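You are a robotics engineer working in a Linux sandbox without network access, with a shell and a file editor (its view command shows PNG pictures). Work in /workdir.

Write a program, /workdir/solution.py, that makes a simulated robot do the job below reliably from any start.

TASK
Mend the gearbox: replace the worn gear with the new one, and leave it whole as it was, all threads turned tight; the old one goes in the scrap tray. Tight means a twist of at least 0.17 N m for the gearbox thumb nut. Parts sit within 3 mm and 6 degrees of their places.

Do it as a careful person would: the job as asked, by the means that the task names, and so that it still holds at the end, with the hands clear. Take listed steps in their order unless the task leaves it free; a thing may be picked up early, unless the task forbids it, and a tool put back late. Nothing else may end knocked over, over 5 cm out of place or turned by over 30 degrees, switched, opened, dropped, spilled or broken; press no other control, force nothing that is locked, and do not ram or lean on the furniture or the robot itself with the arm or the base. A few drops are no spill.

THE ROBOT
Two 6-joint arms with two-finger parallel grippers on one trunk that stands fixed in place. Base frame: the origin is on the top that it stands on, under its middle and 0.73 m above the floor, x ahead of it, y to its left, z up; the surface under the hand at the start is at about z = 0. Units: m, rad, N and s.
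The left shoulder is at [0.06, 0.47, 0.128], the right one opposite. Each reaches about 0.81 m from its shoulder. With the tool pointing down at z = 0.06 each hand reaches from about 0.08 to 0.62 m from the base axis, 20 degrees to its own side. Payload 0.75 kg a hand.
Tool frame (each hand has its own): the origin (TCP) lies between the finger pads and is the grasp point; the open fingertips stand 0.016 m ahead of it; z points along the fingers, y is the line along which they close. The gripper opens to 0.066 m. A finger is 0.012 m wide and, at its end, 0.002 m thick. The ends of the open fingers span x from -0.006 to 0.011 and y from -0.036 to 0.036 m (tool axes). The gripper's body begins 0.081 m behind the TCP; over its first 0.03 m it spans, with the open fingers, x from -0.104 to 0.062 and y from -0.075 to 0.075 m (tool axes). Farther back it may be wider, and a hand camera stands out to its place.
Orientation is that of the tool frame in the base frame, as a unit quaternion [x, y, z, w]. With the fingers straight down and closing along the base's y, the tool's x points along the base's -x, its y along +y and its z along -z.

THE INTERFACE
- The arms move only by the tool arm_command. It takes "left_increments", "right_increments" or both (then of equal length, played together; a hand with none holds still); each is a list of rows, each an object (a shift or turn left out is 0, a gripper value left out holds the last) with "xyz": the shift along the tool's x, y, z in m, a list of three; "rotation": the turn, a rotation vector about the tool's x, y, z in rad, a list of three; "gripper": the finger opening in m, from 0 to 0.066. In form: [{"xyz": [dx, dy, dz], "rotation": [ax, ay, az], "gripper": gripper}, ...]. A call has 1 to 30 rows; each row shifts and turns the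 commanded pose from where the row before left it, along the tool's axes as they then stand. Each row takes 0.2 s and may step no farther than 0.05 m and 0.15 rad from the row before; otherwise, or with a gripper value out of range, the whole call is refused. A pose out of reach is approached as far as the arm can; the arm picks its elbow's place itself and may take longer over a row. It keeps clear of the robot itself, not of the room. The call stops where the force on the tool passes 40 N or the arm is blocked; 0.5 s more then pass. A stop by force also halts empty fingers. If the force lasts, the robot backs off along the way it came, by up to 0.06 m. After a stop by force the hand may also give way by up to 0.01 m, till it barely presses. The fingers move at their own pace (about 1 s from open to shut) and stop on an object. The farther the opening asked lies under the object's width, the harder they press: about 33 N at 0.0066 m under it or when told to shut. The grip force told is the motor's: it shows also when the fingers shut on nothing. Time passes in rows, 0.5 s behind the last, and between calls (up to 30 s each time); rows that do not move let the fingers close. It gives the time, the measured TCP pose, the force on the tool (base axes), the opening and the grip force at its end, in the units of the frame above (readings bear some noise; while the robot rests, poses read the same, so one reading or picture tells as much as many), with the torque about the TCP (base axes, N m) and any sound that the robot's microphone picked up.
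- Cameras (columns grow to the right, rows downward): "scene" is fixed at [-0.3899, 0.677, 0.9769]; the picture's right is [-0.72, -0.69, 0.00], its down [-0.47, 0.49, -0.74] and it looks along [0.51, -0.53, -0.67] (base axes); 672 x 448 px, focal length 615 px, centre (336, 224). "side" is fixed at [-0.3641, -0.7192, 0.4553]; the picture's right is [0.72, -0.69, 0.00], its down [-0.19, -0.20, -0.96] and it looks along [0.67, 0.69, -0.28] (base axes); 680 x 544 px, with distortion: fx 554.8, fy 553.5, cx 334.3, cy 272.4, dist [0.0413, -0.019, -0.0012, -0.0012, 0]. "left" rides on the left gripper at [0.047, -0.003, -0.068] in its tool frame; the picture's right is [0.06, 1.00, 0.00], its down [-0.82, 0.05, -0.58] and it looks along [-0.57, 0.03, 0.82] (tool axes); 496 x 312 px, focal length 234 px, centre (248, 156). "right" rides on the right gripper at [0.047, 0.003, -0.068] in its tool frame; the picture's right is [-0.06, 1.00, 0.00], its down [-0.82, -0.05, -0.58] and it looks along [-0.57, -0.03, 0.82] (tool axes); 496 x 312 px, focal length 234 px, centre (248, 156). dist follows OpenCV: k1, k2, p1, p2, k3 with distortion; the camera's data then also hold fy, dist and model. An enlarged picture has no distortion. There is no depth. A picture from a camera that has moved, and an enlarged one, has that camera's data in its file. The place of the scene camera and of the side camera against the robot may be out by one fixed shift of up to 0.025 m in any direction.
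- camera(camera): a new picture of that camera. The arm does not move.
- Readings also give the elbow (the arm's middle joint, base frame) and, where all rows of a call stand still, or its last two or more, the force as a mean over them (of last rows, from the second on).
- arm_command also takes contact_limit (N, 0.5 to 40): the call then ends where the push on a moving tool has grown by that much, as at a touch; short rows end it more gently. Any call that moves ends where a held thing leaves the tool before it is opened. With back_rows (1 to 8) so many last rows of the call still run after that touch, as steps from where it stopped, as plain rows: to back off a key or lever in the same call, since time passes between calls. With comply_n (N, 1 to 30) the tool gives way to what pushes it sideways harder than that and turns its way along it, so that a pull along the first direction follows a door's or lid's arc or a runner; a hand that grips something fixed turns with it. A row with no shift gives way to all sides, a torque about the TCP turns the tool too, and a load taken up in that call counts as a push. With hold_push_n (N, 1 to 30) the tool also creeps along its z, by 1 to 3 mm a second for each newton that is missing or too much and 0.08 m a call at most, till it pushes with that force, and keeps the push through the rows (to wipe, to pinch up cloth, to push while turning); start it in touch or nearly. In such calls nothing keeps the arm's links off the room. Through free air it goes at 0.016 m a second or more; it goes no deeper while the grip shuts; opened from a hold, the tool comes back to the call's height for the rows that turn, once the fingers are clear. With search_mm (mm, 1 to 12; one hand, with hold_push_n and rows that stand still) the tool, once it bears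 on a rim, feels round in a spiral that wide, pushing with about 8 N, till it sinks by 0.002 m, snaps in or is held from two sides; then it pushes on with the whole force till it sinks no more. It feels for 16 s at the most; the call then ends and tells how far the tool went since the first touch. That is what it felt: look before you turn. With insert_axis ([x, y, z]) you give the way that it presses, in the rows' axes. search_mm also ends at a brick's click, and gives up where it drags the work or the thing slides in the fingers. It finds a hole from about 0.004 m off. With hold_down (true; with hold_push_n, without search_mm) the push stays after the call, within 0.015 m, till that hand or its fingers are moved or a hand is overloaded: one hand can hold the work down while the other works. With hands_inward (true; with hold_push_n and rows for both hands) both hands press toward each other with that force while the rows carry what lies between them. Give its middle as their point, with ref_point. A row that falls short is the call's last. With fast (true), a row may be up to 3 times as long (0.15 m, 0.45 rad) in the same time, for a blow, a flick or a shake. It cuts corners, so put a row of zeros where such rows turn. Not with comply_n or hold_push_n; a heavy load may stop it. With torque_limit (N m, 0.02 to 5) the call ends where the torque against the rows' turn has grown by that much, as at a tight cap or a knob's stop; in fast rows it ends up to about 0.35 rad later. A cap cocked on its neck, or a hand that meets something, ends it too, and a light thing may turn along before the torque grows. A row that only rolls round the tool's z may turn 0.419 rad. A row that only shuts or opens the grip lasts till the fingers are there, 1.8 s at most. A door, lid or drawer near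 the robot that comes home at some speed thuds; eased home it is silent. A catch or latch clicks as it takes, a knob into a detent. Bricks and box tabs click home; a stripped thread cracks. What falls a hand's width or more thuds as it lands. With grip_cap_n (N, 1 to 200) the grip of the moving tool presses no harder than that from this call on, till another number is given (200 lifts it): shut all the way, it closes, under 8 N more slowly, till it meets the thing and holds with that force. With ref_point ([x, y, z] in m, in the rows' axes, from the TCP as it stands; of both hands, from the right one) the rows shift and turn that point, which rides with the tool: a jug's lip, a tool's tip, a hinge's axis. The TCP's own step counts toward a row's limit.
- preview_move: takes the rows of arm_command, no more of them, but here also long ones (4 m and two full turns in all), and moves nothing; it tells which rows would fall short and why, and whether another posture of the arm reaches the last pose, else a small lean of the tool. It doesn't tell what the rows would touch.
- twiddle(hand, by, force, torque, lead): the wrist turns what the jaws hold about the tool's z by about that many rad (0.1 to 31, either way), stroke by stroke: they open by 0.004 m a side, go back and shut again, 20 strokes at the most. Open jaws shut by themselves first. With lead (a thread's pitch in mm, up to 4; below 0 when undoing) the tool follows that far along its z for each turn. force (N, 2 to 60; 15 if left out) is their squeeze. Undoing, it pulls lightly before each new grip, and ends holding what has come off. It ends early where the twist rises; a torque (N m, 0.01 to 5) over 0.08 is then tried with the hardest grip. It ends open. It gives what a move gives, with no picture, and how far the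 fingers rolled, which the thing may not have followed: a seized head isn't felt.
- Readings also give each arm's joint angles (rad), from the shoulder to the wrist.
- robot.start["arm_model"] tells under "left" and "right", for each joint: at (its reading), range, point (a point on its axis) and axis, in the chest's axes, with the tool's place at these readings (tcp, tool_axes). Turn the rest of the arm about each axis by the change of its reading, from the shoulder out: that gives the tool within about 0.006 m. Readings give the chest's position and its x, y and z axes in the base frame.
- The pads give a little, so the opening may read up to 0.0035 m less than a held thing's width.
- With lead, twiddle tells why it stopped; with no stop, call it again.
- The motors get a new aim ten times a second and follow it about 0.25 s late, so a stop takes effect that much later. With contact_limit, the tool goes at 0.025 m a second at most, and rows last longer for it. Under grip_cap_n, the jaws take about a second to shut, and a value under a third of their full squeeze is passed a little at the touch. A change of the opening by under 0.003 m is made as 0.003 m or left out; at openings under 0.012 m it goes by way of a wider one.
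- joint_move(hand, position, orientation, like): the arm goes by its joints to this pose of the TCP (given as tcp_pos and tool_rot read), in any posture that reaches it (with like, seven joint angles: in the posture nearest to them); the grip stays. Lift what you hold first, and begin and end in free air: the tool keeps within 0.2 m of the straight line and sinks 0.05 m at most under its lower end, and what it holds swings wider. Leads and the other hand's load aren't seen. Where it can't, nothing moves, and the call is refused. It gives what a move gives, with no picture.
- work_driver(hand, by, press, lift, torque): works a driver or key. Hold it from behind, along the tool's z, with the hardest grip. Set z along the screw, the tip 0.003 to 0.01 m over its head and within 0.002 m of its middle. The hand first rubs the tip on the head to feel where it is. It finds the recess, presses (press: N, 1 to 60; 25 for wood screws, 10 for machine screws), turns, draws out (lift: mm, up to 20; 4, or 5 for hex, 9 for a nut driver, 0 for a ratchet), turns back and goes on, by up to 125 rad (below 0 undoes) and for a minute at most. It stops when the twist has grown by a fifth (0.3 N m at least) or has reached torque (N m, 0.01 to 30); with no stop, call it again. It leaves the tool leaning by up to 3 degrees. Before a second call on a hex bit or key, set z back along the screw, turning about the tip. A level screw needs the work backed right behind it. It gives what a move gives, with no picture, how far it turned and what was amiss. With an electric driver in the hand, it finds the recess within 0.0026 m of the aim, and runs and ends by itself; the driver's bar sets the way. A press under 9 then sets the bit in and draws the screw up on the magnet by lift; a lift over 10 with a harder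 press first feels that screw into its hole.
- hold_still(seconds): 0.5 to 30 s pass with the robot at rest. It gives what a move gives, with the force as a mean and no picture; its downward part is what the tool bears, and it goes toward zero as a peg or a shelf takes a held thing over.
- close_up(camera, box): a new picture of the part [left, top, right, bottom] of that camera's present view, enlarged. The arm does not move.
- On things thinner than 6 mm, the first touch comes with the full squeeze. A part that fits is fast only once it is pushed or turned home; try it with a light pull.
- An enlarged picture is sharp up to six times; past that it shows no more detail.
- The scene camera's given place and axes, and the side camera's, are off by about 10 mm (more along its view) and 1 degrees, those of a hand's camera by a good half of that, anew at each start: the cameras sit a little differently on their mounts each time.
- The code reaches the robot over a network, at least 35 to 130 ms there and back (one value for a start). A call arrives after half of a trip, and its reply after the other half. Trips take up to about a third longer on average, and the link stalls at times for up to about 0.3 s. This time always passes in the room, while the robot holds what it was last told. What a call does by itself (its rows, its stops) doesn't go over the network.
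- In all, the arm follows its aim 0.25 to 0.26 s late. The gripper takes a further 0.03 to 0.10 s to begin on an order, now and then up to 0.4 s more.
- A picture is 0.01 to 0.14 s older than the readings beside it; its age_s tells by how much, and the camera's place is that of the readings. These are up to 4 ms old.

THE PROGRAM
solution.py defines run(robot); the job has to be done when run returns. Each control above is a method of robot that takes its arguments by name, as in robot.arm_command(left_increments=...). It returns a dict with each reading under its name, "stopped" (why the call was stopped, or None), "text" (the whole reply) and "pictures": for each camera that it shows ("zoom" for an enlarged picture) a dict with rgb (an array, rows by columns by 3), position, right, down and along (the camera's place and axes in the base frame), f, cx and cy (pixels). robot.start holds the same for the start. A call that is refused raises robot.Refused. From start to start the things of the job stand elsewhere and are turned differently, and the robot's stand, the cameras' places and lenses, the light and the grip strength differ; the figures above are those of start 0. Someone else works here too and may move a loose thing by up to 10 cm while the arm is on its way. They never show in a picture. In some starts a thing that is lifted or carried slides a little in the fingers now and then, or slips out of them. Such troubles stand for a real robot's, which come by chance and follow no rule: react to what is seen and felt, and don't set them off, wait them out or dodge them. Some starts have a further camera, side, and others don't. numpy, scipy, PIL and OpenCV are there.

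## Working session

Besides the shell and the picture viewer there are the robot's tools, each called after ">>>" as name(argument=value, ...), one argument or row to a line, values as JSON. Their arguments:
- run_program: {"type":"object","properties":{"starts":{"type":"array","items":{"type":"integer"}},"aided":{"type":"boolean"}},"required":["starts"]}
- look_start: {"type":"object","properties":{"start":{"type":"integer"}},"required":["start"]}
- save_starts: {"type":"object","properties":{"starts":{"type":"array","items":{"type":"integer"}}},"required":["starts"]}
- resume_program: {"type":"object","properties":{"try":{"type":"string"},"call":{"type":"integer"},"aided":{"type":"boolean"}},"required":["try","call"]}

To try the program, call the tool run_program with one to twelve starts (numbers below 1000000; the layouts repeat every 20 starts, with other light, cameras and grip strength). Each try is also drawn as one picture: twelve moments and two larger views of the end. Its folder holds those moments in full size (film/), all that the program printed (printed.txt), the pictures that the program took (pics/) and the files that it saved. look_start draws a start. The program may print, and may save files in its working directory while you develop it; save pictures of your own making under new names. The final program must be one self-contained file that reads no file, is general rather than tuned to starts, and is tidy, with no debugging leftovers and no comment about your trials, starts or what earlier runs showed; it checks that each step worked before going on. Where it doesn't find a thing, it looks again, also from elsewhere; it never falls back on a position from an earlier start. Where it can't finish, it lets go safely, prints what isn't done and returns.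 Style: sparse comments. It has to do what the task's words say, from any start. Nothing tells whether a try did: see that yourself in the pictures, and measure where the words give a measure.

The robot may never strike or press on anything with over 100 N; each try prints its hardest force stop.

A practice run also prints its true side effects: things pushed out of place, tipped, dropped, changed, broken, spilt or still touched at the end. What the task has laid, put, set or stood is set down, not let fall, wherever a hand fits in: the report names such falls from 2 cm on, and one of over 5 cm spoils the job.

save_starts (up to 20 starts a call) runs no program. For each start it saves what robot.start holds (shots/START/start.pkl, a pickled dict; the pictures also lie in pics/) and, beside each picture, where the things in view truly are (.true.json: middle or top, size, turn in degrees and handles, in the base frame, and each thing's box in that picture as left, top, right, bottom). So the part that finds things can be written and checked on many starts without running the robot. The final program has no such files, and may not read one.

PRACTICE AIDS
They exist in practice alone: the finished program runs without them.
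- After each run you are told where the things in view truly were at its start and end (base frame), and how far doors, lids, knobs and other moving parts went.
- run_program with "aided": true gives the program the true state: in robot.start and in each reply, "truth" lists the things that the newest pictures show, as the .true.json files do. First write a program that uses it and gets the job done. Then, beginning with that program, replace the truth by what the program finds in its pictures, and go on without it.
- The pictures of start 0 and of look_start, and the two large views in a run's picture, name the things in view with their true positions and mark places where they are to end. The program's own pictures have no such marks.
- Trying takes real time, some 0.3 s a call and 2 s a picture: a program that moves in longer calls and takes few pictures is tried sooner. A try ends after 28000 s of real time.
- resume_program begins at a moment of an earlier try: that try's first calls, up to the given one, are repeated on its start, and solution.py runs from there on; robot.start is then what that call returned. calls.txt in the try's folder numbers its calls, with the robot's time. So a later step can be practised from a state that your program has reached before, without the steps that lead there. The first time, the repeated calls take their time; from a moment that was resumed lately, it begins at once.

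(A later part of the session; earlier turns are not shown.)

```bash
cd /workdir; wc -l dev/{vis,kit,arm,job}.py; cat dev/build.py; cat dev/vis.py
```

```text
  441 dev/vis.py
  108 dev/kit.py
  339 dev/arm.py
  700 dev/job.py
 1588 total
"""python3 dev/build.py final|dev"""
import sys,re,ast
if sys.argv[1]=='dev':
    open('/workdir/solution.py','w').write("import sys\nsys.path.insert(0,'/workdir/dev')\nfrom job import *\nimport job\nfrom devlog import Rec\ndef run(robot):\n    job.run(Rec(robot))\n"); sys.exit()
HEAD='''"""Mends the gearbox: nuts, bridge and middle gear off, worn gear to the tray, new gear on, all back and tight.

Things are found by fitting models of their edges to the hand cameras' pictures. The gearbox itself serves as
the reference against which each arm's readings are corrected.
"""
import cv2
import numpy as np
from scipy.linalg import block_diag
from scipy.spatial.transform import Rotation
'''
TITLES={'vis':'Geometry and vision','kit':'The things of the job','arm':'The arms','job':'The job'}
out=HEAD
for m,title in TITLES.items():
    s=open(f'/workdir/dev/{m}.py').read().split('#<\n',1)[1]
    L=[l for l in s.split('\n') if not re.match(r'\s*(note|show|checkpoint)\(',l)]
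    out+='\n\n# ---- '+title+'\n\n'+'\n'.join(L).strip('\n')+'\n'
tree=ast.parse(out)
assert not re.search(r'\b(note|show|checkpoint|devlog|open)\(',out)
for f in ast.walk(tree):
    if isinstance(f,ast.FunctionDef):
        st={n.id for n in ast.walk(f) if isinstance(n,ast.Name) and isinstance(n.ctx,ast.Store)}|{a.arg for a in f.args.args}
        ld={n.id for n in ast.walk(f) if isinstance(n,ast.Name) and isinstance(n.ctx,ast.Load)}
        if st-ld-{'_','self'}: print('unused in',f.name,st-ld-{'_','self'})
names=[n.name for n in ast.walk(tree) if isinstance(n,(ast.FunctionDef,ast.ClassDef))]+[t.id for n in tree.body if isinstance(n,ast.Assign) for x in n.targets for t in ast.walk(x) if isinstance(t,ast.Name)]
print('never used:',[n for n in set(names) if len(re.findall(r'\b%s\b'%n,out))<2])
print('long lines:',[i+1 for i,l in enumerate(out.split('\n')) if len(l)>130], 'lines',out.count('\n'))
open(sys.argv[2] if len(sys.argv)>2 else '/workdir/solution.py','w').write(out)
import numpy as np
import cv2
from scipy.spatial.transform import Rotation
#<
MM = 1e-3
DEG = np.pi / 180


def pose(p=(0, 0, 0), R=None):
    T = np.eye(4)
    T[:3, 3] = p
    if R is not None:
        T[:3, :3] = R
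    return T


def turn(v):
    return Rotation.from_rotvec(v).as_matrix()


def spin(angle):
    return pose(R=turn([0, 0, angle]))


def align(a, b):
    """The least turn that takes direction a to direction b."""
    axis = np.cross(a, b)
    return turn(axis / max(np.linalg.norm(axis), 1e-9) * np.arctan2(np.linalg.norm(axis), np.dot(a, b)))


def tilt(T):
    return np.arccos(np.clip(T[2, 2], -1, 1))


def apart(a, b):
    """Level distance."""
    return np.linalg.norm(np.asarray(a)[..., :2] - np.asarray(b)[..., :2], axis=-1)


def inv(T):
    return pose(-T[:3, :3].T @ T[:3, 3], T[:3, :3].T)


def apply(T, P):
    return np.asarray(P) @ T[:3, :3].T + T[:3, 3]


def step(x):
    return pose(x[:3], turn(x[3:]))


def gap(A, B):
    """The step that leads from pose A to pose B, in A's axes."""
    D = inv(A) @ B
    return np.r_[D[:3, 3], Rotation.from_matrix(D[:3, :3]).as_rotvec()]


def spread(*sigma):
    """Covariance from mm (three) and degrees (three)."""
    return np.diag((np.array(sigma, float) * ([MM] * 3 + [DEG] * 3)) ** 2)


def moved(cov, T):
    """A step's covariance, told in the frame that stands at T in the old one."""
    R, p = T[:3, :3].T, T[:3, 3]
    A = np.block([[R, R @ np.cross(p, np.eye(3))], [np.zeros((3, 3)), R]])
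    return A @ cov @ A.T


def strokes(a, b, pitch):
    """Points and directions along the segments a-b."""
    a, b = np.atleast_2d(a), np.atleast_2d(b)
    length = np.linalg.norm(b - a, axis=1)
    n = np.maximum(1, np.round(length / pitch)).astype(int)
    i = np.repeat(np.arange(len(a)), n)
    t = (np.arange(len(i)) - np.repeat(np.cumsum(n) - n, n) + 0.5) / n[i]
    return np.c_[a[i] + t[:, None] * (b - a)[i], (b - a)[i] / length[i, None]]


def level(xy, z):
    return np.c_[xy, np.full(len(xy), z)]


def circle(r, n, at=(0, 0)):
    a = np.arange(n) * 2 * np.pi / n
    return np.c_[np.cos(a), np.sin(a)] * r + at


class Prism:
    """An upright convex solid. With pitch None it only hides things."""

    def __init__(self, outline, z0, z1, pitch=2 * MM, foot=True):
        self.xy, self.z0, self.z1 = np.array(outline, float), z0, z1
        self.pitch, self.foot = pitch, foot
        side = np.roll(self.xy, -1, 0) - self.xy
        self.normal = np.c_[side[:, 1], -side[:, 0]] / np.linalg.norm(side, axis=1)[:, None]
        self.offset = (self.normal * self.xy).sum(1)

    def edges(self, eye):
        if self.pitch is None:
            return np.zeros((0, 6))
        a, b = self.xy, np.roll(self.xy, -1, 0)
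        front = self.normal @ eye[:2] > self.offset
        sharp = (self.normal * np.roll(self.normal, 1, 0)).sum(1) < 0.5
        up = (front != np.roll(front, 1)) | (front & sharp)
        out = [strokes(level(a, self.z1), level(b, self.z1), self.pitch),
               strokes(level(a[up], self.z0), level(a[up], self.z1), self.pitch)]
        if self.foot:
            out.append(strokes(level(a[front], self.z0), level(b[front], self.z0), self.pitch))
        return np.vstack(out)

    def hides(self, P, eye, margin):
        d = eye - P
        N = np.vstack([level(self.normal, 0), [0, 0, 1], [0, 0, -1]])
        room = np.r_[self.offset, self.z1, -self.z0] + margin - P @ N.T
        rate = d @ N.T
        t = room / np.where(np.abs(rate) < 1e-9, 1e-9, rate)
        enter = np.where(rate < 0, t, 0).max(1)
        return np.maximum(enter, 0.004) < np.where(rate > -1e-9, t, 1).min(1)

    def distance(self, P):
        beside = (P[..., :2] @ self.normal.T - self.offset).max(-1)
        over = np.maximum(P[..., 2] - self.z1, self.z0 - P[..., 2])
        return np.where((beside > 0) & (over > 0), np.hypot(beside, over), np.maximum(beside, over))


class Ring:
    """A level circle drawn on a surface."""

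    def __init__(self, r, z, at=(0, 0), n=20):
        xy = circle(r / np.cos(np.pi / n), n, at)
        self.samples = strokes(level(xy, z), level(np.roll(xy, -1, 0), z), 1.0)

    def edges(self, eye):
        return self.samples

    def hides(self, P, eye, margin):
        return np.zeros(len(P), bool)


class Teeth(Ring):
    """A level toothed outline. A tooth's half widths at root and tip are given as parts of the pitch."""

    def __init__(self, count, z, root, tip, widths=(0.36, 0.13), every=1):
        a = (np.arange(count)[:, None] + [-widths[0], -widths[1], widths[1], widths[0]]).ravel() * 2 * np.pi / count
        P = level(np.c_[np.cos(a), np.sin(a)] * np.tile([root, tip, tip, root], count)[:, None], z)
        self.samples = strokes(P, np.roll(P, -1, 0), 1.0)[::every]


class Placed:
    """Solids that stand at a pose of their own. If not drawn, they only hide things."""

    def __init__(self, T, solids, drawn=True):
        self.T, self.back, self.solids, self.drawn = T, inv(T), solids, drawn

    def edges(self, eye):
        if not self.drawn:
            return np.zeros((0, 6))
        E = outline(self.solids, apply(self.back, eye))
        return np.c_[apply(self.T, E[:, :3]), E[:, 3:] @ self.T[:3, :3].T]

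    def hides(self, P, eye, margin):
        P, eye = apply(self.back, P), apply(self.back, eye)
        return np.any([s.hides(P, eye, margin if self.drawn else 1.5 * MM) for s in self.solids], 0)

    def distance(self, P):
        P = apply(self.back, P)
        return np.min([s.distance(P) for s in self.solids if hasattr(s, "distance")], 0)


def outline(solids, eye):
    """The edge samples of a thing that can be seen from eye."""
    parts = [s.edges(eye) for s in solids]
    E = np.vstack(parts)
    owner = np.repeat(np.arange(len(solids)), [len(p) for p in parts])
    seen = np.ones(len(E), bool)
    for i, s in enumerate(solids):
        seen &= ~(s.hides(E[:, :3], eye, -0.1 * MM) & (owner != i))
    return E[seen]


class View:
    """One picture, with its camera's data and its edges."""

    def __init__(self, picture):
        self.rgb = picture["rgb"]
        self.f = picture["f"]
        self.centre = np.array([picture["cx"], picture["cy"]]) - 0.5
        self.told = pose(picture["position"], Rotation.from_matrix(
            np.array([picture["right"], picture["down"], picture["along"]]).T).as_matrix())
        self.size = np.array(self.rgb.shape[1::-1])
        self.img = cv2.GaussianBlur(self.rgb.astype(np.float32), (0, 0), 0.7)
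        gx = cv2.Sobel(self.img, cv2.CV_32F, 1, 0) / 8
        gy = cv2.Sobel(self.img, cv2.CV_32F, 0, 1) / 8
        xx, yy, xy = (gx * gx).sum(2), (gy * gy).sum(2), (gx * gy).sum(2)
        self.grain = max(float(np.sqrt(np.percentile(xx + yy, 40))), 0.5)
        self.floor = 2 * self.grain + 0.04 * cv2.blur(self.img.mean(2), (7, 7))
        self.field = np.dstack([xx - yy, 2 * xy]) / (xx + yy + 4 * self.floor ** 2)[..., None]
        self.blurred, self.tints = {}, {}

    def project(self, P):
        return P[..., :2] / np.maximum(P[..., 2:], 1e-3) * self.f + self.centre

    def inside(self, uv, border=2):
        return ((uv > border) & (uv < self.size - 1 - border)).all(-1)

    def sample(self, image, uv):
        flat = uv.reshape(-1, uv.shape[-2], 2).astype(np.float32)
        out = cv2.remap(image, flat, None, cv2.INTER_LINEAR, borderMode=cv2.BORDER_REPLICATE)
        return out.reshape(uv.shape[:-1] + image.shape[2:])

    def draw(self, X, E):
        """Pixel, unit normal and the normal shift per pose step of each edge sample."""
        P, T = apply(X, E[:, :3]), E[:, 3:6] @ X[:3, :3].T
        z = np.maximum(P[:, 2:], 1e-3)
        t = T[:, :2] - P[:, :2] / z * T[:, 2:]
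        n = np.c_[-t[:, 1], t[:, 0]] / np.maximum(np.linalg.norm(t, axis=1), 1e-9)[:, None]
        g = np.c_[n, -(n * P[:, :2] / z).sum(1)] * self.f / z @ X[:3, :3]
        return self.project(P), n, np.c_[g, np.cross(E[:, :3], g)]

    def agreement(self, uv, n, blur):
        if blur not in self.blurred:
            self.blurred[blur] = cv2.GaussianBlur(self.field, (0, 0), blur) * np.float32(np.hypot(1, blur / 1.5))
        F = self.sample(self.blurred[blur], uv)
        nx, ny = n[..., 0], n[..., 1]
        return (F[..., 0] * (nx * nx - ny * ny) + F[..., 1] * 2 * nx * ny) * self.inside(uv, 0)

    def tint(self, name):
        """How well each pixel has the named colour, from 0 to 1."""
        if name not in self.tints:
            r, g, b = np.log(self.img + 8).transpose(2, 0, 1)
            shade = np.log(cv2.blur(self.img[..., 1], (101, 101)) + 8) - g
            grey = np.minimum(0.45 - (r - b), 0.45 - (b - r)) / 0.2
            value = {"blue": (b - r - 0.2) / 0.3, "red": (r - g - 0.5) / 0.3, "yellow": (g - b - 0.7) / 0.3,
                     "brown": 1 - grey, "grey": grey, "white": np.minimum(grey, (0.4 - shade) / 0.3),
                     "dark": (shade - 0.15) / 0.4, "black": np.minimum(grey + 0.5, (shade - 0.15) / 0.4)}[name]
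            self.tints[name] = np.clip(value, 0, 1)
        return self.tints[name]

    def candidates(self, uv, n, reach):
        """Offsets along the normals at which edges lie, and how sure each one is."""
        s = np.arange(-reach - 2, reach + 3)
        line = uv[:, None] + s[None, :, None] * n[:, None]
        t = np.c_[n[:, 1], -n[:, 0]][:, None]
        profile = sum(self.sample(self.img, line + k * t) for k in (-1, 0, 1)) / 3
        g = np.linalg.norm(profile[:, 2:] - profile[:, :-2], axis=2) / 2
        a, b, c = g[:, :-2], g[:, 1:-1], g[:, 2:]
        peak = (b >= a) & (b > c) & self.inside(line[:, 2:-2])
        where = s[2:-2] + np.clip(0.5 * (a - c) / np.minimum(a - 2 * b + c, -1e-6), -0.5, 0.5)
        sure = b ** 2 / (b ** 2 + self.sample(self.floor, line[:, 2:-2]) ** 2 * 2)
        aligned = np.clip(self.agreement(line[:, 2:-2].swapaxes(0, 1), n, 0.7).T * 2, 0, 1)
        return where, peak * sure * aligned


def visible(view, X, shape, cover):
    """A shape's edge samples in the picture. cover(P) tells which points of the camera's frame other things hide."""
    E = outline(shape, inv(X)[:3, 3])
    P = apply(X, E[:, :3])
    keep = (P[:, 2] > 0.02) & view.inside(view.project(P))
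    if cover is not None:
        keep[keep] = ~cover(P[keep])
    return E[keep]


def search(view, X, shape, cov, cover=None, keep=4):
    """Likely poses near X, found by drawing ever narrower random guesses."""
    rng = np.random.default_rng(0)
    E = visible(view, X, shape, cover)
    if len(E) < 10:
        return [X]
    E = E[::max(1, len(E) // 250)]
    _, n, J = view.draw(X, E)
    root = np.linalg.cholesky(cov)
    width = np.sqrt(((J @ root) ** 2).sum(1).mean())
    pool = rng.normal(size=(4000, 6)) * 1.2
    for k in range(5):
        blur = float(np.clip(np.round(width / 3 / 1.7 ** k), 1, 8))
        x = pool @ root.T
        P = np.einsum("kij,nj->kni", turn(x[:, 3:]), E[:, :3]) + x[:, None, :3]
        score = view.agreement(view.project(apply(X, P)), n, blur).mean(1) - 0.004 * (pool ** 2).sum(1)
        best = pool[np.argsort(-score)[:40]]
        pool = np.vstack([best, np.repeat(best, 30, 0) + rng.normal(size=(1200, 6)) * 0.3 / 1.5 ** k])
    found = []
    for b in best:
        if all(np.abs(J @ root @ (b - o)).mean() > 1 for o in found):
            found.append(b)
    return [X @ step(root @ b) for b in found[:keep]]


class Fit:
    def __init__(self, X, cov, hits, count):
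        self.X, self.cov, self.hits, self.count, self.share = X, cov, hits, count, hits / max(count, 1)


def refine(view, shape, cover, X, prior, cov):
    """Fits a thing's pose in the camera frame to the picture's edges."""
    weight = np.linalg.inv(cov)
    for width in (3, 2, 1.2, 0.8):
        E = visible(view, X, shape, cover)
        if not len(E):
            return Fit(prior, cov, 0, 0)
        uv, n, J = view.draw(X, E)
        D, W = view.candidates(uv, n, int(2.5 * width) + 1)
        x, off = np.zeros(6), gap(X, prior)
        trust = 0.5 / width ** 2
        for _ in range(6):
            p = W * np.exp(-0.5 * ((D - (J @ x)[:, None]) / width) ** 2)
            p /= p.sum(1, keepdims=True) + 0.2
            H = trust * (J * p.sum(1)[:, None]).T @ J + weight
            x = np.linalg.solve(H, trust * J.T @ (p * D).sum(1) + weight @ off)
        X = X @ step(x)
    hits = (W * np.exp(-0.5 * ((D - (J @ x)[:, None]) / 0.7) ** 2)).max(1).sum()
    return Fit(X, np.linalg.inv(H), hits, len(J))


def locate(view, shape, prior, cov, cover=None, rough=None, twists=(0,)):
    weight = np.linalg.inv(cov)
    guesses = [prior] + search(view, prior, rough or shape, cov, cover)
    fits = [refine(view, shape, cover, X @ spin(a), prior, cov) for X in guesses for a in twists]
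    return max(fits, key=lambda f: f.hits - gap(prior, f.X) @ weight @ gap(prior, f.X))


def colouring(view, X, patches):
    """How well the (colour, points, weight) patches of a thing match the picture, for each of many poses."""
    score = 0
    for name, points, weight in patches:
        uv = view.project(points @ X[:, :3, :3].swapaxes(1, 2) + X[:, None, :3, 3])
        score = score + weight * (view.sample(view.tint(name), uv) * view.inside(uv, 0)).mean(1)
    return score


def rate(view, X, patches, shape, blur):
    """How well a thing's colours and upper edges match the picture, for each of many poses."""
    score = colouring(view, X, patches)
    if shape:
        E = outline(shape, np.array([0, 0, 1.0]))
        E = E[::max(1, len(E) // 60)]
        a, b = (view.project(P @ X[:, :3, :3].swapaxes(1, 2) + X[:, None, :3, 3])
                for P in (E[:, :3], E[:, :3] + MM * E[:, 3:]))
        n = (b - a)[..., ::-1] * [-1, 1] / (np.linalg.norm(b - a, axis=2)[..., None] + 1e-9)
        score = score + 1.5 * view.agreement(a, n, blur).mean(1)
    return score


def sweep(view, eye, places, patches, shape=None, blur=1, cover=None, keep=4):
    """Those of many places that match best, with their scores."""
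    X = inv(eye) @ places
    shown = (X[:, 2, 3] > 0.03) & view.inside(view.project(X[:, :3, 3]))
    if cover is not None:
        shown[shown] = ~cover(X[shown, :3, 3])
    places, X = places[shown], X[shown]
    score = np.zeros(len(X))
    for i in range(0, len(X), 8000):
        score[i:i + 8000] = rate(view, X[i:i + 8000], patches, shape, blur)
    found = []
    while len(found) < keep and len(score):
        i = np.argmax(score)
        found.append((places[i], score[i]))
        others = apart(places[:, :3, 3], places[i, :3, 3]) > 0.02
        places, score = places[others], score[others]
    return found


def polish(view, eye, T, cov, patches, shape, blur):
    """The best match near T, leaning any way."""
    rng = np.random.default_rng(0)
    X = (inv(eye) @ T)[None]
    for k in range(6):
        x = rng.multivariate_normal(np.zeros(6), cov / 2 ** k, 3000)
        D = np.tile(np.eye(4), (len(x), 1, 1))
        D[:, :3, :3], D[:, :3, 3] = turn(x[:, 3:]), x[:, :3]
        X = np.vstack([X, X[rng.integers(len(X), size=len(x))] @ D])
        X = X[np.argsort(-rate(view, X, patches, shape, blur))[:40]]
    return eye @ X[0]


def scatter(centre, radius, pitch, yaws=(0,)):
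    """Upright poses on a level grid round a point."""
    g = np.arange(-radius, radius + pitch / 2, pitch)
    x, y = (a.ravel() for a in np.meshgrid(g, g))
    xy = np.c_[x, y][np.hypot(x, y) <= radius]
    T = np.repeat([spin(a) for a in yaws], len(xy), 0)
    T[:, :3, 3] = np.tile(level(xy, 0) + centre, (len(yaws), 1))
    return T


FINGER = np.array([[18.87, 17.78, -28], [9.58, 1.46, 14.49], [9.58, -0.08, 14.49],
                   [-0.37, -0.08, 14.49], [-12.19, 2.68, -24]]) * MM


def finger_lines(width):
    return [(FINGER + [0, width / 2, 0]) * [1, side, 1] for side in (-1, 1)]


class Fingers(Ring):
    def __init__(self, width):
        self.samples = np.vstack([strokes(F[:-1], F[1:], 1.2 * MM) for F in finger_lines(width)])


def find_fingers(shots, told):
    """The tool's pose before its camera, and how well it fits, from a (view, opening) pair each for narrow and wide."""
    cov = moved(spread(6, 6, 11, .5, .5, .5), told)
    shots = [(view, [Fingers(width)]) for view, width in shots]
    guesses = [X for view, shape in shots for X in search(view, told, shape, cov, keep=6)]
    best = told, 0
    for X in guesses:
        narrow, wide = (refine(view, shape, None, X, told, cov) for view, shape in shots)
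        share = (narrow.share + wide.share) / 2 - max(np.linalg.norm(gap(narrow.X, wide.X)[:3]) - 3 * MM, 0) / 0.02
        if share > best[1]:
            best = wide.X, share
    return best


def finger_cover(tool_in_camera, width):
    """Tells which points of the camera frame lie behind a finger or just beside it."""
    scale, half = 200, 260
    mask = np.zeros((2 * half, 2 * half), np.uint8)
    for side, F in zip((-1, 1), finger_lines(width)):
        P = apply(tool_in_camera, F)
        uv = P[:, :2] / P[:, 2:]
        far = uv[4] + 3 * (uv[4] - uv[3])
        shoulder = uv[0] + 0.3 * (uv[0] - uv[1])
        polygon = np.vstack([uv, far, far + [3 * side, 0], shoulder + [3 * side, 0], shoulder])
        cv2.fillPoly(mask, [np.round(polygon * scale + half).astype(np.int32)], 1)
    mask[half + int(0.62 * scale):] = 1
    mask = cv2.dilate(mask, np.ones((5, 5), np.uint8))

    def cover(P):
        ij = np.clip(np.round(P[:, :2] / P[:, 2:] * scale + half), 0, 2 * half - 1).astype(int)
        return mask[ij[:, 1], ij[:, 0]] > 0
    return cover


def rounded(hx, hy, r, n=4):
    a = np.linspace(0, np.pi / 2, n)
    return np.vstack([np.c_[np.cos(a + k * np.pi / 2), np.sin(a + k * np.pi / 2)] * r + np.array(s) * [hx - r, hy - r]
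                      for k, s in enumerate([(1, 1), (-1, 1), (-1, -1), (1, -1)])])


def oblong(x0, x1, y0, y1):
    return [(x0, y0), (x1, y0), (x1, y1), (x0, y1)]
```

```bash
cd /workdir; cat dev/kit.py
```

```text
from vis import *
#<
BOARD = 0.009
STUD, SHAFT = 0.088, 0.036
CASE_TOP, POST_TOP, SHAFT_TOP, BRIDGE_TOP, STUD_TOP = 0.0432, 0.073, 0.078, 0.081, 0.088
THREAD, PITCH = 6.05 * MM, 1 * MM


def patch(x0, x1, y0, y1, z, nx=2, ny=4):
    return np.array([(x, y, z) for x in np.linspace(x0, x1, nx) for y in np.linspace(y0, y1, ny)])


def dots(r, z, n=8):
    return level(circle(r, n), z)


CASE = [Prism(oblong(-.0395, .0395, -.1035, .1035), BOARD, CASE_TOP, 3 * MM, foot=False)]
CASE += [Ring(.0026, .0448, (a * .031, b * .095), 8) for a in (-1, 1) for b in (-1, 1)]
CASE += [Prism(circle(.0069, 32, (0, y)), CASE_TOP, POST_TOP) for y in (-STUD, STUD)]
CASE += [Prism(circle(.003, 16, (0, y)), CASE_TOP, .077, 1.5 * MM, foot=False) for y in (-SHAFT, 0, SHAFT)]
CASE += [Ring(.002, SHAFT_TOP, (0, y), 10) for y in (-SHAFT, 0, SHAFT)]
MOTOR = Placed(pose((0, .066, .027), turn([0, np.pi / 2, 0])), [Prism(circle(.012, 24), .04, .09, foot=False)])
OUTPUT_GEAR = Prism(circle(.027, 16, (0, -SHAFT)), CASE_TOP, .052, None)
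CASE_COLOURS = [("blue", patch(-.033, .033, -.095, .095, CASE_TOP, 2, 8), 0.6),
                ("blue", np.vstack([patch(-.039, .039, -.09, .09, .025, 2, 4), patch(-.03, .03, -.103, .103, .025, 3, 2)]), 0.6),
                ("blue", patch(-.004, .004, -.07, .07, BRIDGE_TOP, 2, 4), -0.15),
                ("blue", np.vstack([patch(-.056, .056, -.09, .09, .03, 2, 5), patch(-.03, .03, -.125, .125, .03, 3, 2)]), -0.5),
                ("brown", patch(-.09, .09, -.14, .14, BOARD, 2, 5), 0.2)]
LEAFLET = Placed(pose((.2, 0, 0), turn([0, 35 * DEG, 0])), [Prism(oblong(0, .05, -.26, .26), 0, .35)])
BULK = [CASE[0], OUTPUT_GEAR, Prism(circle(.008, 8, (0, -SHAFT)), CASE_TOP, .062), MOTOR, LEAFLET]
BULK += [Prism(circle(.003, 4, (0, y)), 0, SHAFT_TOP) for y in (-SHAFT, 0, SHAFT)]
BULK += [Prism(circle(r, 8, (0, y)), 0, top) for y in (-STUD, STUD) for r, top in ((.007, POST_TOP), (.003, STUD_TOP))]
BOARD_SPAN = np.array([[-.114, -.2245], [.184, .2245]])
POLE = [Prism(circle(.055, 12), 0, .1), Prism(circle(.03, 12), 0, 1)]


class Part:
    """A loose thing. Its frame lies in the middle of its underside."""

    def __init__(self, name, solids, colours, seat=None, rise=0.0, grip=0.0, width=0.0, teeth=0, exact=None, rough=None):
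        self.name, self.solids, self.colours = name, solids, colours
        self.grip, self.width, self.teeth, self.rise = grip, width, teeth, rise
        self.exact, self.rough = exact or solids, rough or solids
        self.rim = solids[0].xy
        self.radius = np.linalg.norm(self.rim, axis=1).max()
        self.round = np.linalg.norm(self.rim, axis=1).min() > 0.95 * self.radius and len(self.rim) > 16
        self.top = max(s.z1 for s in solids if isinstance(s, Prism))
        self.seat = None if seat is None else pose(seat)
        self.mounted, self.height = seat is not None, 0.0
        self.pose, self.lost, self.fallen = None, False, False


def wheel(count, z, rest):
    """The tooth count and the exact and the rough look of a gear wheel of module 1 mm."""
    return [count] + [[Teeth(count, z, (count / 2 - 1.3) * MM, (count / 2 + 1.05) * MM, every=k)] + rest for k in (1, 2)]


def nut(y):
    solids = [Prism(circle(.012, 32), .0064, .0164, 1.5 * MM), Prism(circle(.0068, 32), 0, .0064, 1.5 * MM)]
    colours = [("black", np.vstack([dots(.003, .017, 3), dots(.008, .017)]), 1), ("black", dots(.024, .005, 12), -1)]
    exact = [Prism(circle(.01093, 48), .0158, .017, 1.5 * MM, foot=False), Prism(circle(.0119, 24), .0066, .0158, None)]
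    exact += [Teeth(24, z, .01196, .01238, (.27, .11)) for z in (.0066, .0164)]
    return Part("thumb nut", solids, colours, (0, y, BRIDGE_TOP), STUD_TOP - BRIDGE_TOP, .0185, .024, 24, exact)


def bridge():
    solids = [Prism(rounded(.01405, .1, .008), 0, .008, 3 * MM)]
    solids += [Ring(.0033, .008, (0, y), 12) for y in (-STUD, -SHAFT, 0, SHAFT, STUD)]
    colours = [("grey", patch(-.008, .008, -.092, .092, .008, 2, 8), 1), ("grey", patch(-.026, .026, -.09, .09, 0, 2, 6), -0.6),
               ("grey", patch(-.005, .005, -.112, .112, 0, 2, 2), -0.2)]
    return Part("bridge", solids, colours, (0, 0, POST_TOP), STUD_TOP - POST_TOP, .0153, .028)


def middle_gear():
    rest = [Prism(circle(.008, 24), .019, .029), Ring(.0032, .029, n=16)]
    solids = [Prism(circle(.026, 32), .010, .019, 5 * MM), Prism(circle(.01, 16), 0, .010, None)] + rest
    colours = [("red", np.vstack([dots(.013, .019), dots(.022, .019, 12)]), 1), ("red", dots(.038, .012, 12), -1)]
    return Part("middle gear", solids, colours, (0, 0, CASE_TOP), SHAFT_TOP - CASE_TOP, .035, .016, *wheel(52, .019, rest))


def first_gear(name, colour):
    bore = Ring(.0032, .019, n=16)
    solids = [Prism(circle(.022, 32), 0, .009, 4 * MM), Prism(circle(.010, 20), .009, .019, 3 * MM), bore]
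    colours = [(colour, np.vstack([dots(.0065, .019), dots(.017, .009)]), 0.6), ("dark", dots(.001, .019, 3), 0.4),
               ("dark", dots(.0065, .019), -0.4)]
    rest = [Prism(circle(.011, 20), .009, .019, None), bore]
    return Part(name, solids, colours, (0, SHAFT, CASE_TOP), SHAFT_TOP - CASE_TOP, .0255, .019, *wheel(44, .009, rest))


def scrap_tray():
    solids = [Prism(rounded(.0543, .0418, .0094), .002, .0222, 3 * MM)]
    colours = [("yellow", patch(-.047, .047, -.035, .035, .018, 5, 4), 1), ("yellow", patch(-.066, .066, -.04, .04, .015, 2, 3), -0.5),
               ("yellow", patch(-.05, .05, -.054, .054, .015, 4, 2), -0.5)]
    return Part("scrap tray", solids, colours)


def spot_gearbox(view, eye, shape, cover=None):
    """The gearbox's pose from one picture, and how well it fits. Its front faces the robot."""
    places = scatter(np.array([0.3, 0, 0]), 0.42, 0.012, np.arange(-84, 90, 12) * DEG)
    fits = [locate(view, shape + [MOTOR], inv(eye) @ T, spread(9, 9, 9, 2, 2, 6), cover)
            for T, score in sweep(view, eye, places, CASE_COLOURS, cover=cover, keep=2) if score > 0.35]
    if not fits:
        return None, 0
    best = max(fits, key=lambda f: f.hits)
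    T = eye @ best.X
    middle, origin = apply(T, [0, 0, 0.05]), eye[:3, 3]
    middle = origin + (middle - origin) * (origin[2] - 0.05) / (origin[2] - middle[2])
    return pose((middle[0], middle[1], 0)) @ spin(np.arctan2(T[1, 0], T[0, 0])), best.share
```

```bash
cd /workdir; cat dev/arm.py
```

```text
from vis import *
from devlog import note
from scipy.linalg import block_diag
#<
JOINTS = [0, 1, 3, 4, 5, 6]
PLAY = np.array([3, 17.5, 8.5, 4, 5, 3.5]) * 1e-3
LEVERS = np.array([0.3, 0.3, 0.2, 0.1, 0.1, 0.01])
STRETCH = 0.6
UP = np.array([0, 0, 1.0])


class Trouble(Exception):
    """A step went wrong and may be tried again."""


def downward(yaw):
    """Fingers down; the hand camera looks toward the heading yaw."""
    return turn([0, 0, yaw]) @ np.diag([-1.0, 1, -1])


def miss(A, B):
    """Shift and turn from pose A to pose B, in the outer axes."""
    return np.r_[B[:3, 3] - A[:3, 3], Rotation.from_matrix(B[:3, :3] @ A[:3, :3].T).as_rotvec()]


def shifted(T, x):
    return pose(T[:3, 3] + x[:3], turn(x[3:]) @ T[:3, :3] if len(x) > 3 else T[:3, :3])


def raised(T, by):
    return shifted(T, UP * by)


def hand_points(opening):
    """Points on the outside of the fingers, the camera and the gripper's body, in the tool frame."""
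    fingers = [(x, side * (opening / 2 + 0.002 + 0.385 * h), 0.0145 - h) for h in np.arange(0, 0.09, 0.012)
               for x in (-0.003 - 0.31 * h, 0.002, 0.008 + 0.22 * h) for side in (-1, 1)]
    camera = [(x, y, -0.05) for x in (0.03, 0.055, 0.08) for y in (-0.025, 0, 0.025)]
    body = [(x, y, -0.081) for x in (-0.104, -0.02, 0.062) for y in (-0.075, 0, 0.075)]
    return np.array(fingers + camera + body)


class Chain:
    def __init__(self, model, chest):
        self.tool = chest @ pose(model["tcp"], Rotation.from_matrix(np.array(model["tool_axes"]).T).as_matrix())
        axes = np.array(model["axis"])[JOINTS] @ chest[:3, :3].T
        self.sense = np.r_[np.ones(5), -np.sign(axes[5] @ self.tool[:3, 2])]
        self.axes = axes * (self.sense / np.linalg.norm(axes, axis=1))[:, None]
        self.zero = np.array(model["at"])[JOINTS] * self.sense
        self.range = np.array(model["range"])[JOINTS]
        self.points = apply(chest, np.array(model["point"])[JOINTS])

    def forward(self, q):
        T, points, axes = np.eye(4), [], []
        for point, axis, R in zip(self.points, self.axes, turn(self.axes * (q - self.zero)[:, None])):
            points.append(apply(T, point))
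            axes.append(T[:3, :3] @ axis)
            T = T @ pose(point - R @ point, R)
        T = T @ self.tool
        return T, np.vstack([np.cross(axes, T[:3, 3] - np.array(points)).T, np.array(axes).T])

    def solve(self, goal, q):
        for _ in range(40):
            T, J = self.forward(q)
            e = miss(T, goal)
            if np.abs(e).max() < 1e-6:
                break
            dq = np.linalg.solve(J.T @ J + 1e-5 * np.eye(6), J.T @ e)
            q = np.clip(q + dq / max(1, np.abs(dq).max() / 0.3), self.range[:, 0] + 0.03, self.range[:, 1] - 0.03)
        return q


class Friction:
    """Learns where each joint's aim rests, and how far it has to lead before the joint slides."""

    def __init__(self):
        self.rest, self.play = np.zeros(6), PLAY.copy()
        self.cov = np.tile(np.diag([4e-3, 1.2e-3]) ** 2, (6, 1, 1))

    def doubt(self, amount):
        self.cov[:, 0, 0] += np.square(amount)

    def learn(self, way, lag, travel):
        self.doubt(8e-4 + 0.01 * np.minimum(travel, 0.5) + 0.02 * min(travel @ LEVERS, 0.2))
        self.cov[:, 1, 1] += 1.3e-4 ** 2
        for j in np.flatnonzero(way):
            h = np.array([1, way[j]])
            gain = self.cov[j] @ h / (h @ self.cov[j] @ h + (1.4e-3 + 0.03 * min(travel[j], 0.05)) ** 2)
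            change = gain * (lag[j] - self.rest[j] - way[j] * self.play[j])
            self.rest[j] += change[0]
            self.play[j] = np.clip(self.play[j] + change[1], 0.5 * PLAY[j], 2 * PLAY[j])
            self.cov[j] -= np.outer(gain, h @ self.cov[j])


class Arm:
    """One arm. Poses given to it and told by it are true ones, in the base frame."""

    def __init__(self, robot, side):
        self.robot, self.side = robot, side
        start = robot.start
        self.chain = Chain(start["arm_model"][side], pose(start["chest position"], np.array(start["chest axes"]).T))
        self.shoulder = self.chain.points[1]
        self.friction, self.bias = Friction(), np.zeros(12)
        self.take(start)
        self.aim = self.q.copy()
        self.lens = View(start["pictures"][side])
        self.told_mount = inv(self.lens.told) @ self.reading
        self.fingers, self.mount, self.sureness = self.told_mount, self.told_mount, 0
        self.last_look, self.rolled, self.parked = self.q, False, False

    def see_fingers(self):
        """Sees where the fingers truly are before the hand's camera."""
        shots = []
        for width in (0.03, 0.066):
            self.grip(width)
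            shots.append((self.picture(), self.width))
        X, share = find_fingers(shots, self.told_mount)
        note("FINGERS", self.side, round(share, 2), np.round(gap(self.told_mount, X)[:3] * 1e3, 1))
        if share > self.sureness:
            if not self.sureness or np.linalg.norm(gap(self.fingers, X)[:3]) > 2 * MM:
                self.fingers = self.mount = X
            self.sureness = share

    def cover(self):
        return finger_cover(self.fingers, self.width)

    def take(self, reply):
        s = self.side
        self.reply, self.clock = reply, reply["clock"]
        self.width, self.force = reply[s + "_width"], np.array(reply[s + "_contact_force"])
        self.reading = pose(reply[s + "_tcp_pos"], Rotation.from_quat(reply[s + "_tool_rot"]).as_matrix())
        self.q = self.chain.solve(self.reading, np.array(reply[s + "_joint angles"])[JOINTS] * self.chain.sense)

    def error(self, q):
        """How far the hand truly is from its reading."""
        return self.chain.forward(q)[1] @ self.bias[:6] + self.bias[6:]

    def here(self):
        return shifted(self.reading, self.error(self.q))

    def eye(self):
        return self.here() @ inv(self.mount)

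    def heading(self):
        R = self.here()
        return np.arctan2(-R[1, 0], -R[0, 0])

    def slack(self, T):
        """How much farther the arm could stretch with the hand at T."""
        wrist = apply(shifted(T, -self.error(self.q)), apply(inv(self.chain.tool), self.chain.points[4]))
        return STRETCH - np.linalg.norm(wrist - self.shoulder)

    def within_reach(self, T):
        inward = (self.shoulder - T[:3, 3]) * [1, 1, 0]
        return shifted(T, inward / np.linalg.norm(inward) * 1.3 * max(0.003 - self.slack(T), 0))

    def joints_for(self, goal, q=None):
        q = self.q if q is None else q
        for _ in range(2):
            q = self.chain.solve(shifted(goal, -self.error(q)), q)
        return q

    def rows(self, aims):
        """Turns joint aims into rows of tool steps."""
        rows, last = [], self.chain.forward(self.aim)[0]
        for q in aims:
            T = self.chain.forward(q)[0]
            x = gap(last, T)
            n = int(max(np.linalg.norm(x[:3]) / 0.049, np.linalg.norm(x[3:]) / 0.149)) + 1
            for k in range(n):
                xyz = turn(-x[3:] * k / n) @ x[:3] / n
                rows.append({"xyz": np.round(xyz, 6).tolist(), "rotation": np.round(x[3:] / n, 6).tolist()})
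            last = T
        self.aim = np.array(aims[-1])
        return rows

    def roll_rows(self, by, most=0.41):
        """Rows that turn the wrist by so much, anticlockwise seen from behind the hand."""
        n = int(abs(by) / most) + 1
        self.aim[5] += by
        return [{"rotation": [0, 0, -by / n]} for _ in range(n)]

    def roll_to(self, angle, width=None, pace=0.41, **options):
        """Sets the fingers, then turns the wrist. Tells whether it got there without a stop on torque."""
        grip = [] if width is None else [{"gripper": float(width)}]
        return self.play(grip + self.roll_rows(angle - self.aim[5], pace), **options)

    def play(self, rows, **options):
        self.parked = False
        for i in range(0, len(rows), 30):
            try:
                self.take(self.robot.arm_command(**{self.side + "_increments": rows[i:i + 30]}, **options))
            except self.robot.Refused as refusal:
                self.aim = self.q + self.friction.rest
                raise Trouble(str(refusal))
            why = self.reply["stopped"]
            if why:
                note("    STOP", self.clock, why)
                self.aim = self.q.copy()
                self.friction.rest[:] = 0
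                self.friction.doubt(0.004 + PLAY)
                if options and "torque" in why:
                    return False
                raise Trouble(why.split(";")[0])
        return True

    def follow(self, path, width=None, free=True):
        """Leads the joints along a path, taking up each one's friction play, and then eases off."""
        friction = self.friction
        aims, last, way, run = [], self.q, np.zeros(6), np.zeros(6)
        for q in path:
            going = np.abs(q - last) > 5e-4
            run = np.where(going & (np.sign(q - last) != way), 0, run) + going * np.abs(q - last)
            way = np.where(going, np.sign(q - last), way)
            last = np.where(going, q, last)
            aims.append(last + friction.rest + way * friction.play)
        rows = self.rows(aims + [aims[-1], last + friction.rest])
        if width is not None:
            rows[0]["gripper"] = float(width)
        self.play(rows)
        note("    went", self.clock, len(rows), np.round((last - path[0]) * 1e3, 1), "short", np.round((last - self.q) * 1e3, 1), "rest", np.round(friction.rest * 1e3, 1), "play", np.round(friction.play * 1e3, 1))
        if free:
            friction.learn(way, aims[-1] - self.q, run)

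    def line(self, goal, pace=0.03, start=None, q=None):
        """Joint path of a straight move that starts and ends softly."""
        A = self.here() if start is None else start
        q = self.q if q is None else q
        x = miss(A, goal)
        a, b = miss(self.chain.forward(q)[0], A), self.error(self.joints_for(goal, q))
        n = int(np.ceil(1.25 * max(np.linalg.norm(x[:3]) / pace, np.linalg.norm(x[3:]) / 0.14, 1e-6)))
        path = []
        for t in np.arange(1, n + 1) / n:
            t = 0.3 * t + 0.7 * t * t * (3 - 2 * t)
            T = shifted(shifted(A, t * x), -(a + t * (b - a)))
            last, q = q, self.chain.solve(T, q)
            if np.abs(miss(self.chain.forward(q)[0], T)).max() > 0.01 or np.abs(q - last).max() > 0.5:
                raise Trouble("the arm can't go that way")
            path.append(q)
        return path

    def move(self, *goals, pace=0.03, **options):
        path, start = [], None
        for goal in goals:
            if self.slack(goal) < -0.005:
                raise Trouble("a place is out of reach")
            path += self.line(goal, pace, start, path[-1] if path else None)
            start = goal
        self.follow(path, **options)

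    def settle(self, goal, point=(0, 0, 0), side=0.4 * MM, height=1.2 * MM, lean=0.5 * DEG):
        """Creeps until a point of the tool is at its place, moving as few joints as possible."""
        goal, lever = goal @ pose(point), goal[:3, :3] @ point
        scale = 1 / np.array([side, side, height, lean, lean, lean])
        for attempt in range(14):
            e = miss(self.here() @ pose(point), goal) * scale
            note("    settle", self.side, np.round(e / scale / ([MM] * 3 + [DEG] * 3), 1))
            if max(np.hypot(e[0], e[1]), abs(e[2]), np.hypot(e[3], e[4]), abs(e[5])) < 1 + 0.02 * attempt ** 2:
                return
            J = self.chain.forward(self.q)[1]
            J = np.vstack([J[:3] + np.cross(J[3:].T, lever).T, J[3:]]) * scale[:, None]
            options = []
            for code in range(1, 64):
                used = (code >> np.arange(6)) & 1 > 0
                dq = np.zeros(6)
                dq[used] = np.linalg.lstsq(J[:, used], e, rcond=None)[0]
                options.append((((J @ dq - e) ** 2).sum() + ((J * 8e-4)[:, used] ** 2).sum(), code, dq))
            dq = min(options)[2]
            self.follow([self.q + dq / max(1, np.abs(dq).max() / 0.1)])
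        raise Trouble("the hand does not get to its place")

    def grip(self, width):
        self.play([{"gripper": float(width)}])

    def picture(self):
        return View(self.robot.camera(camera=self.side)["pictures"][self.side])

    def close_up(self, point, zoom):
        """An enlarged picture round a point of the camera's frame."""
        half = self.lens.size / 2 / min(zoom, 6)
        middle = np.clip(self.lens.project(point), half, self.lens.size - half)
        box = [int(round(b)) for b in np.r_[middle - half, middle + half]]
        return View(self.robot.close_up(camera=self.side, box=box)["pictures"]["zoom"])


class Survey:
    """A Kalman filter for the gearbox's place, each arm's reading error and its camera's mount."""

    def __init__(self, arms):
        self.case, self.arms = None, arms
        one = [np.eye(6) * 0.012 ** 2, spread(6, 6, 5, 2.5, 2.5, 2.5), spread(2.5, 1.2, 0.05, 0.4, 0.4, 0.02)]
        self.cov = block_diag(np.zeros((3, 3)), *one, *one)

    def restart(self, case):
        self.case = case
        self.cov[:3], self.cov[:, :3] = 0, 0
        self.stir(12 * MM, 2.5 * DEG)

    def stir(self, shift, twist):
        self.cov[:3, :3] += np.diag([shift, shift, twist]) ** 2

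    def slot(self, arm):
        return 3 + 18 * self.arms.index(arm)

    def doubt(self, arm, cov):
        i = self.slot(arm) + 6
        self.cov[i:i + 6, i:i + 6] += cov

    def effect(self, arm):
        """How the state's errors show in the hand's pose as seen against the gearbox."""
        T, J = arm.here(), arm.chain.forward(arm.q)[1]
        d, i = T[:3, 3] - self.case[:3, 3], self.slot(arm)
        H = np.zeros((6, len(self.cov)))
        H[[0, 1, 5, 0, 1], [0, 1, 2, 2, 2]] = -1, -1, -1, d[1], -d[0]
        H[:, i:i + 18] = np.c_[J, np.eye(6), -np.kron(np.eye(2), T[:3, :3])]
        return H

    def expect(self, arm):
        """The gearbox's pose in the camera's frame, and its covariance."""
        travel = np.abs(arm.q - arm.last_look) @ LEVERS
        arm.last_look = arm.q
        self.doubt(arm, spread(1, 1, 1, .35, .35, .35) * (0.02 + travel / 0.1))
        T, H = arm.here(), self.effect(arm)
        H = np.kron(np.eye(2), T[:3, :3].T) @ H
        return arm.mount @ inv(T) @ self.case, moved(H @ self.cov @ H.T, inv(T) @ self.case)

    def learn(self, arm, X, cov):
        T, H = self.case @ inv(X) @ arm.mount, self.effect(arm)
        A = np.kron(np.eye(2), T[:3, :3])
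        noise = A @ moved(cov, inv(self.case) @ T) @ A.T + spread(.1, .1, .1, .05, .05, .05)
        gain = self.cov @ H.T @ np.linalg.inv(H @ self.cov @ H.T + noise)
        x = gain @ miss(arm.here(), T)
        self.cov -= gain @ H @ self.cov
        self.cov = (self.cov + self.cov.T) / 2
        self.case = shifted(self.case, np.array([x[0], x[1], 0, 0, 0, x[2]]))
        for each in self.arms:
            i = self.slot(each)
            each.bias = each.bias + x[i:i + 12]
            each.mount = each.mount @ step(x[i + 12:i + 18])
```

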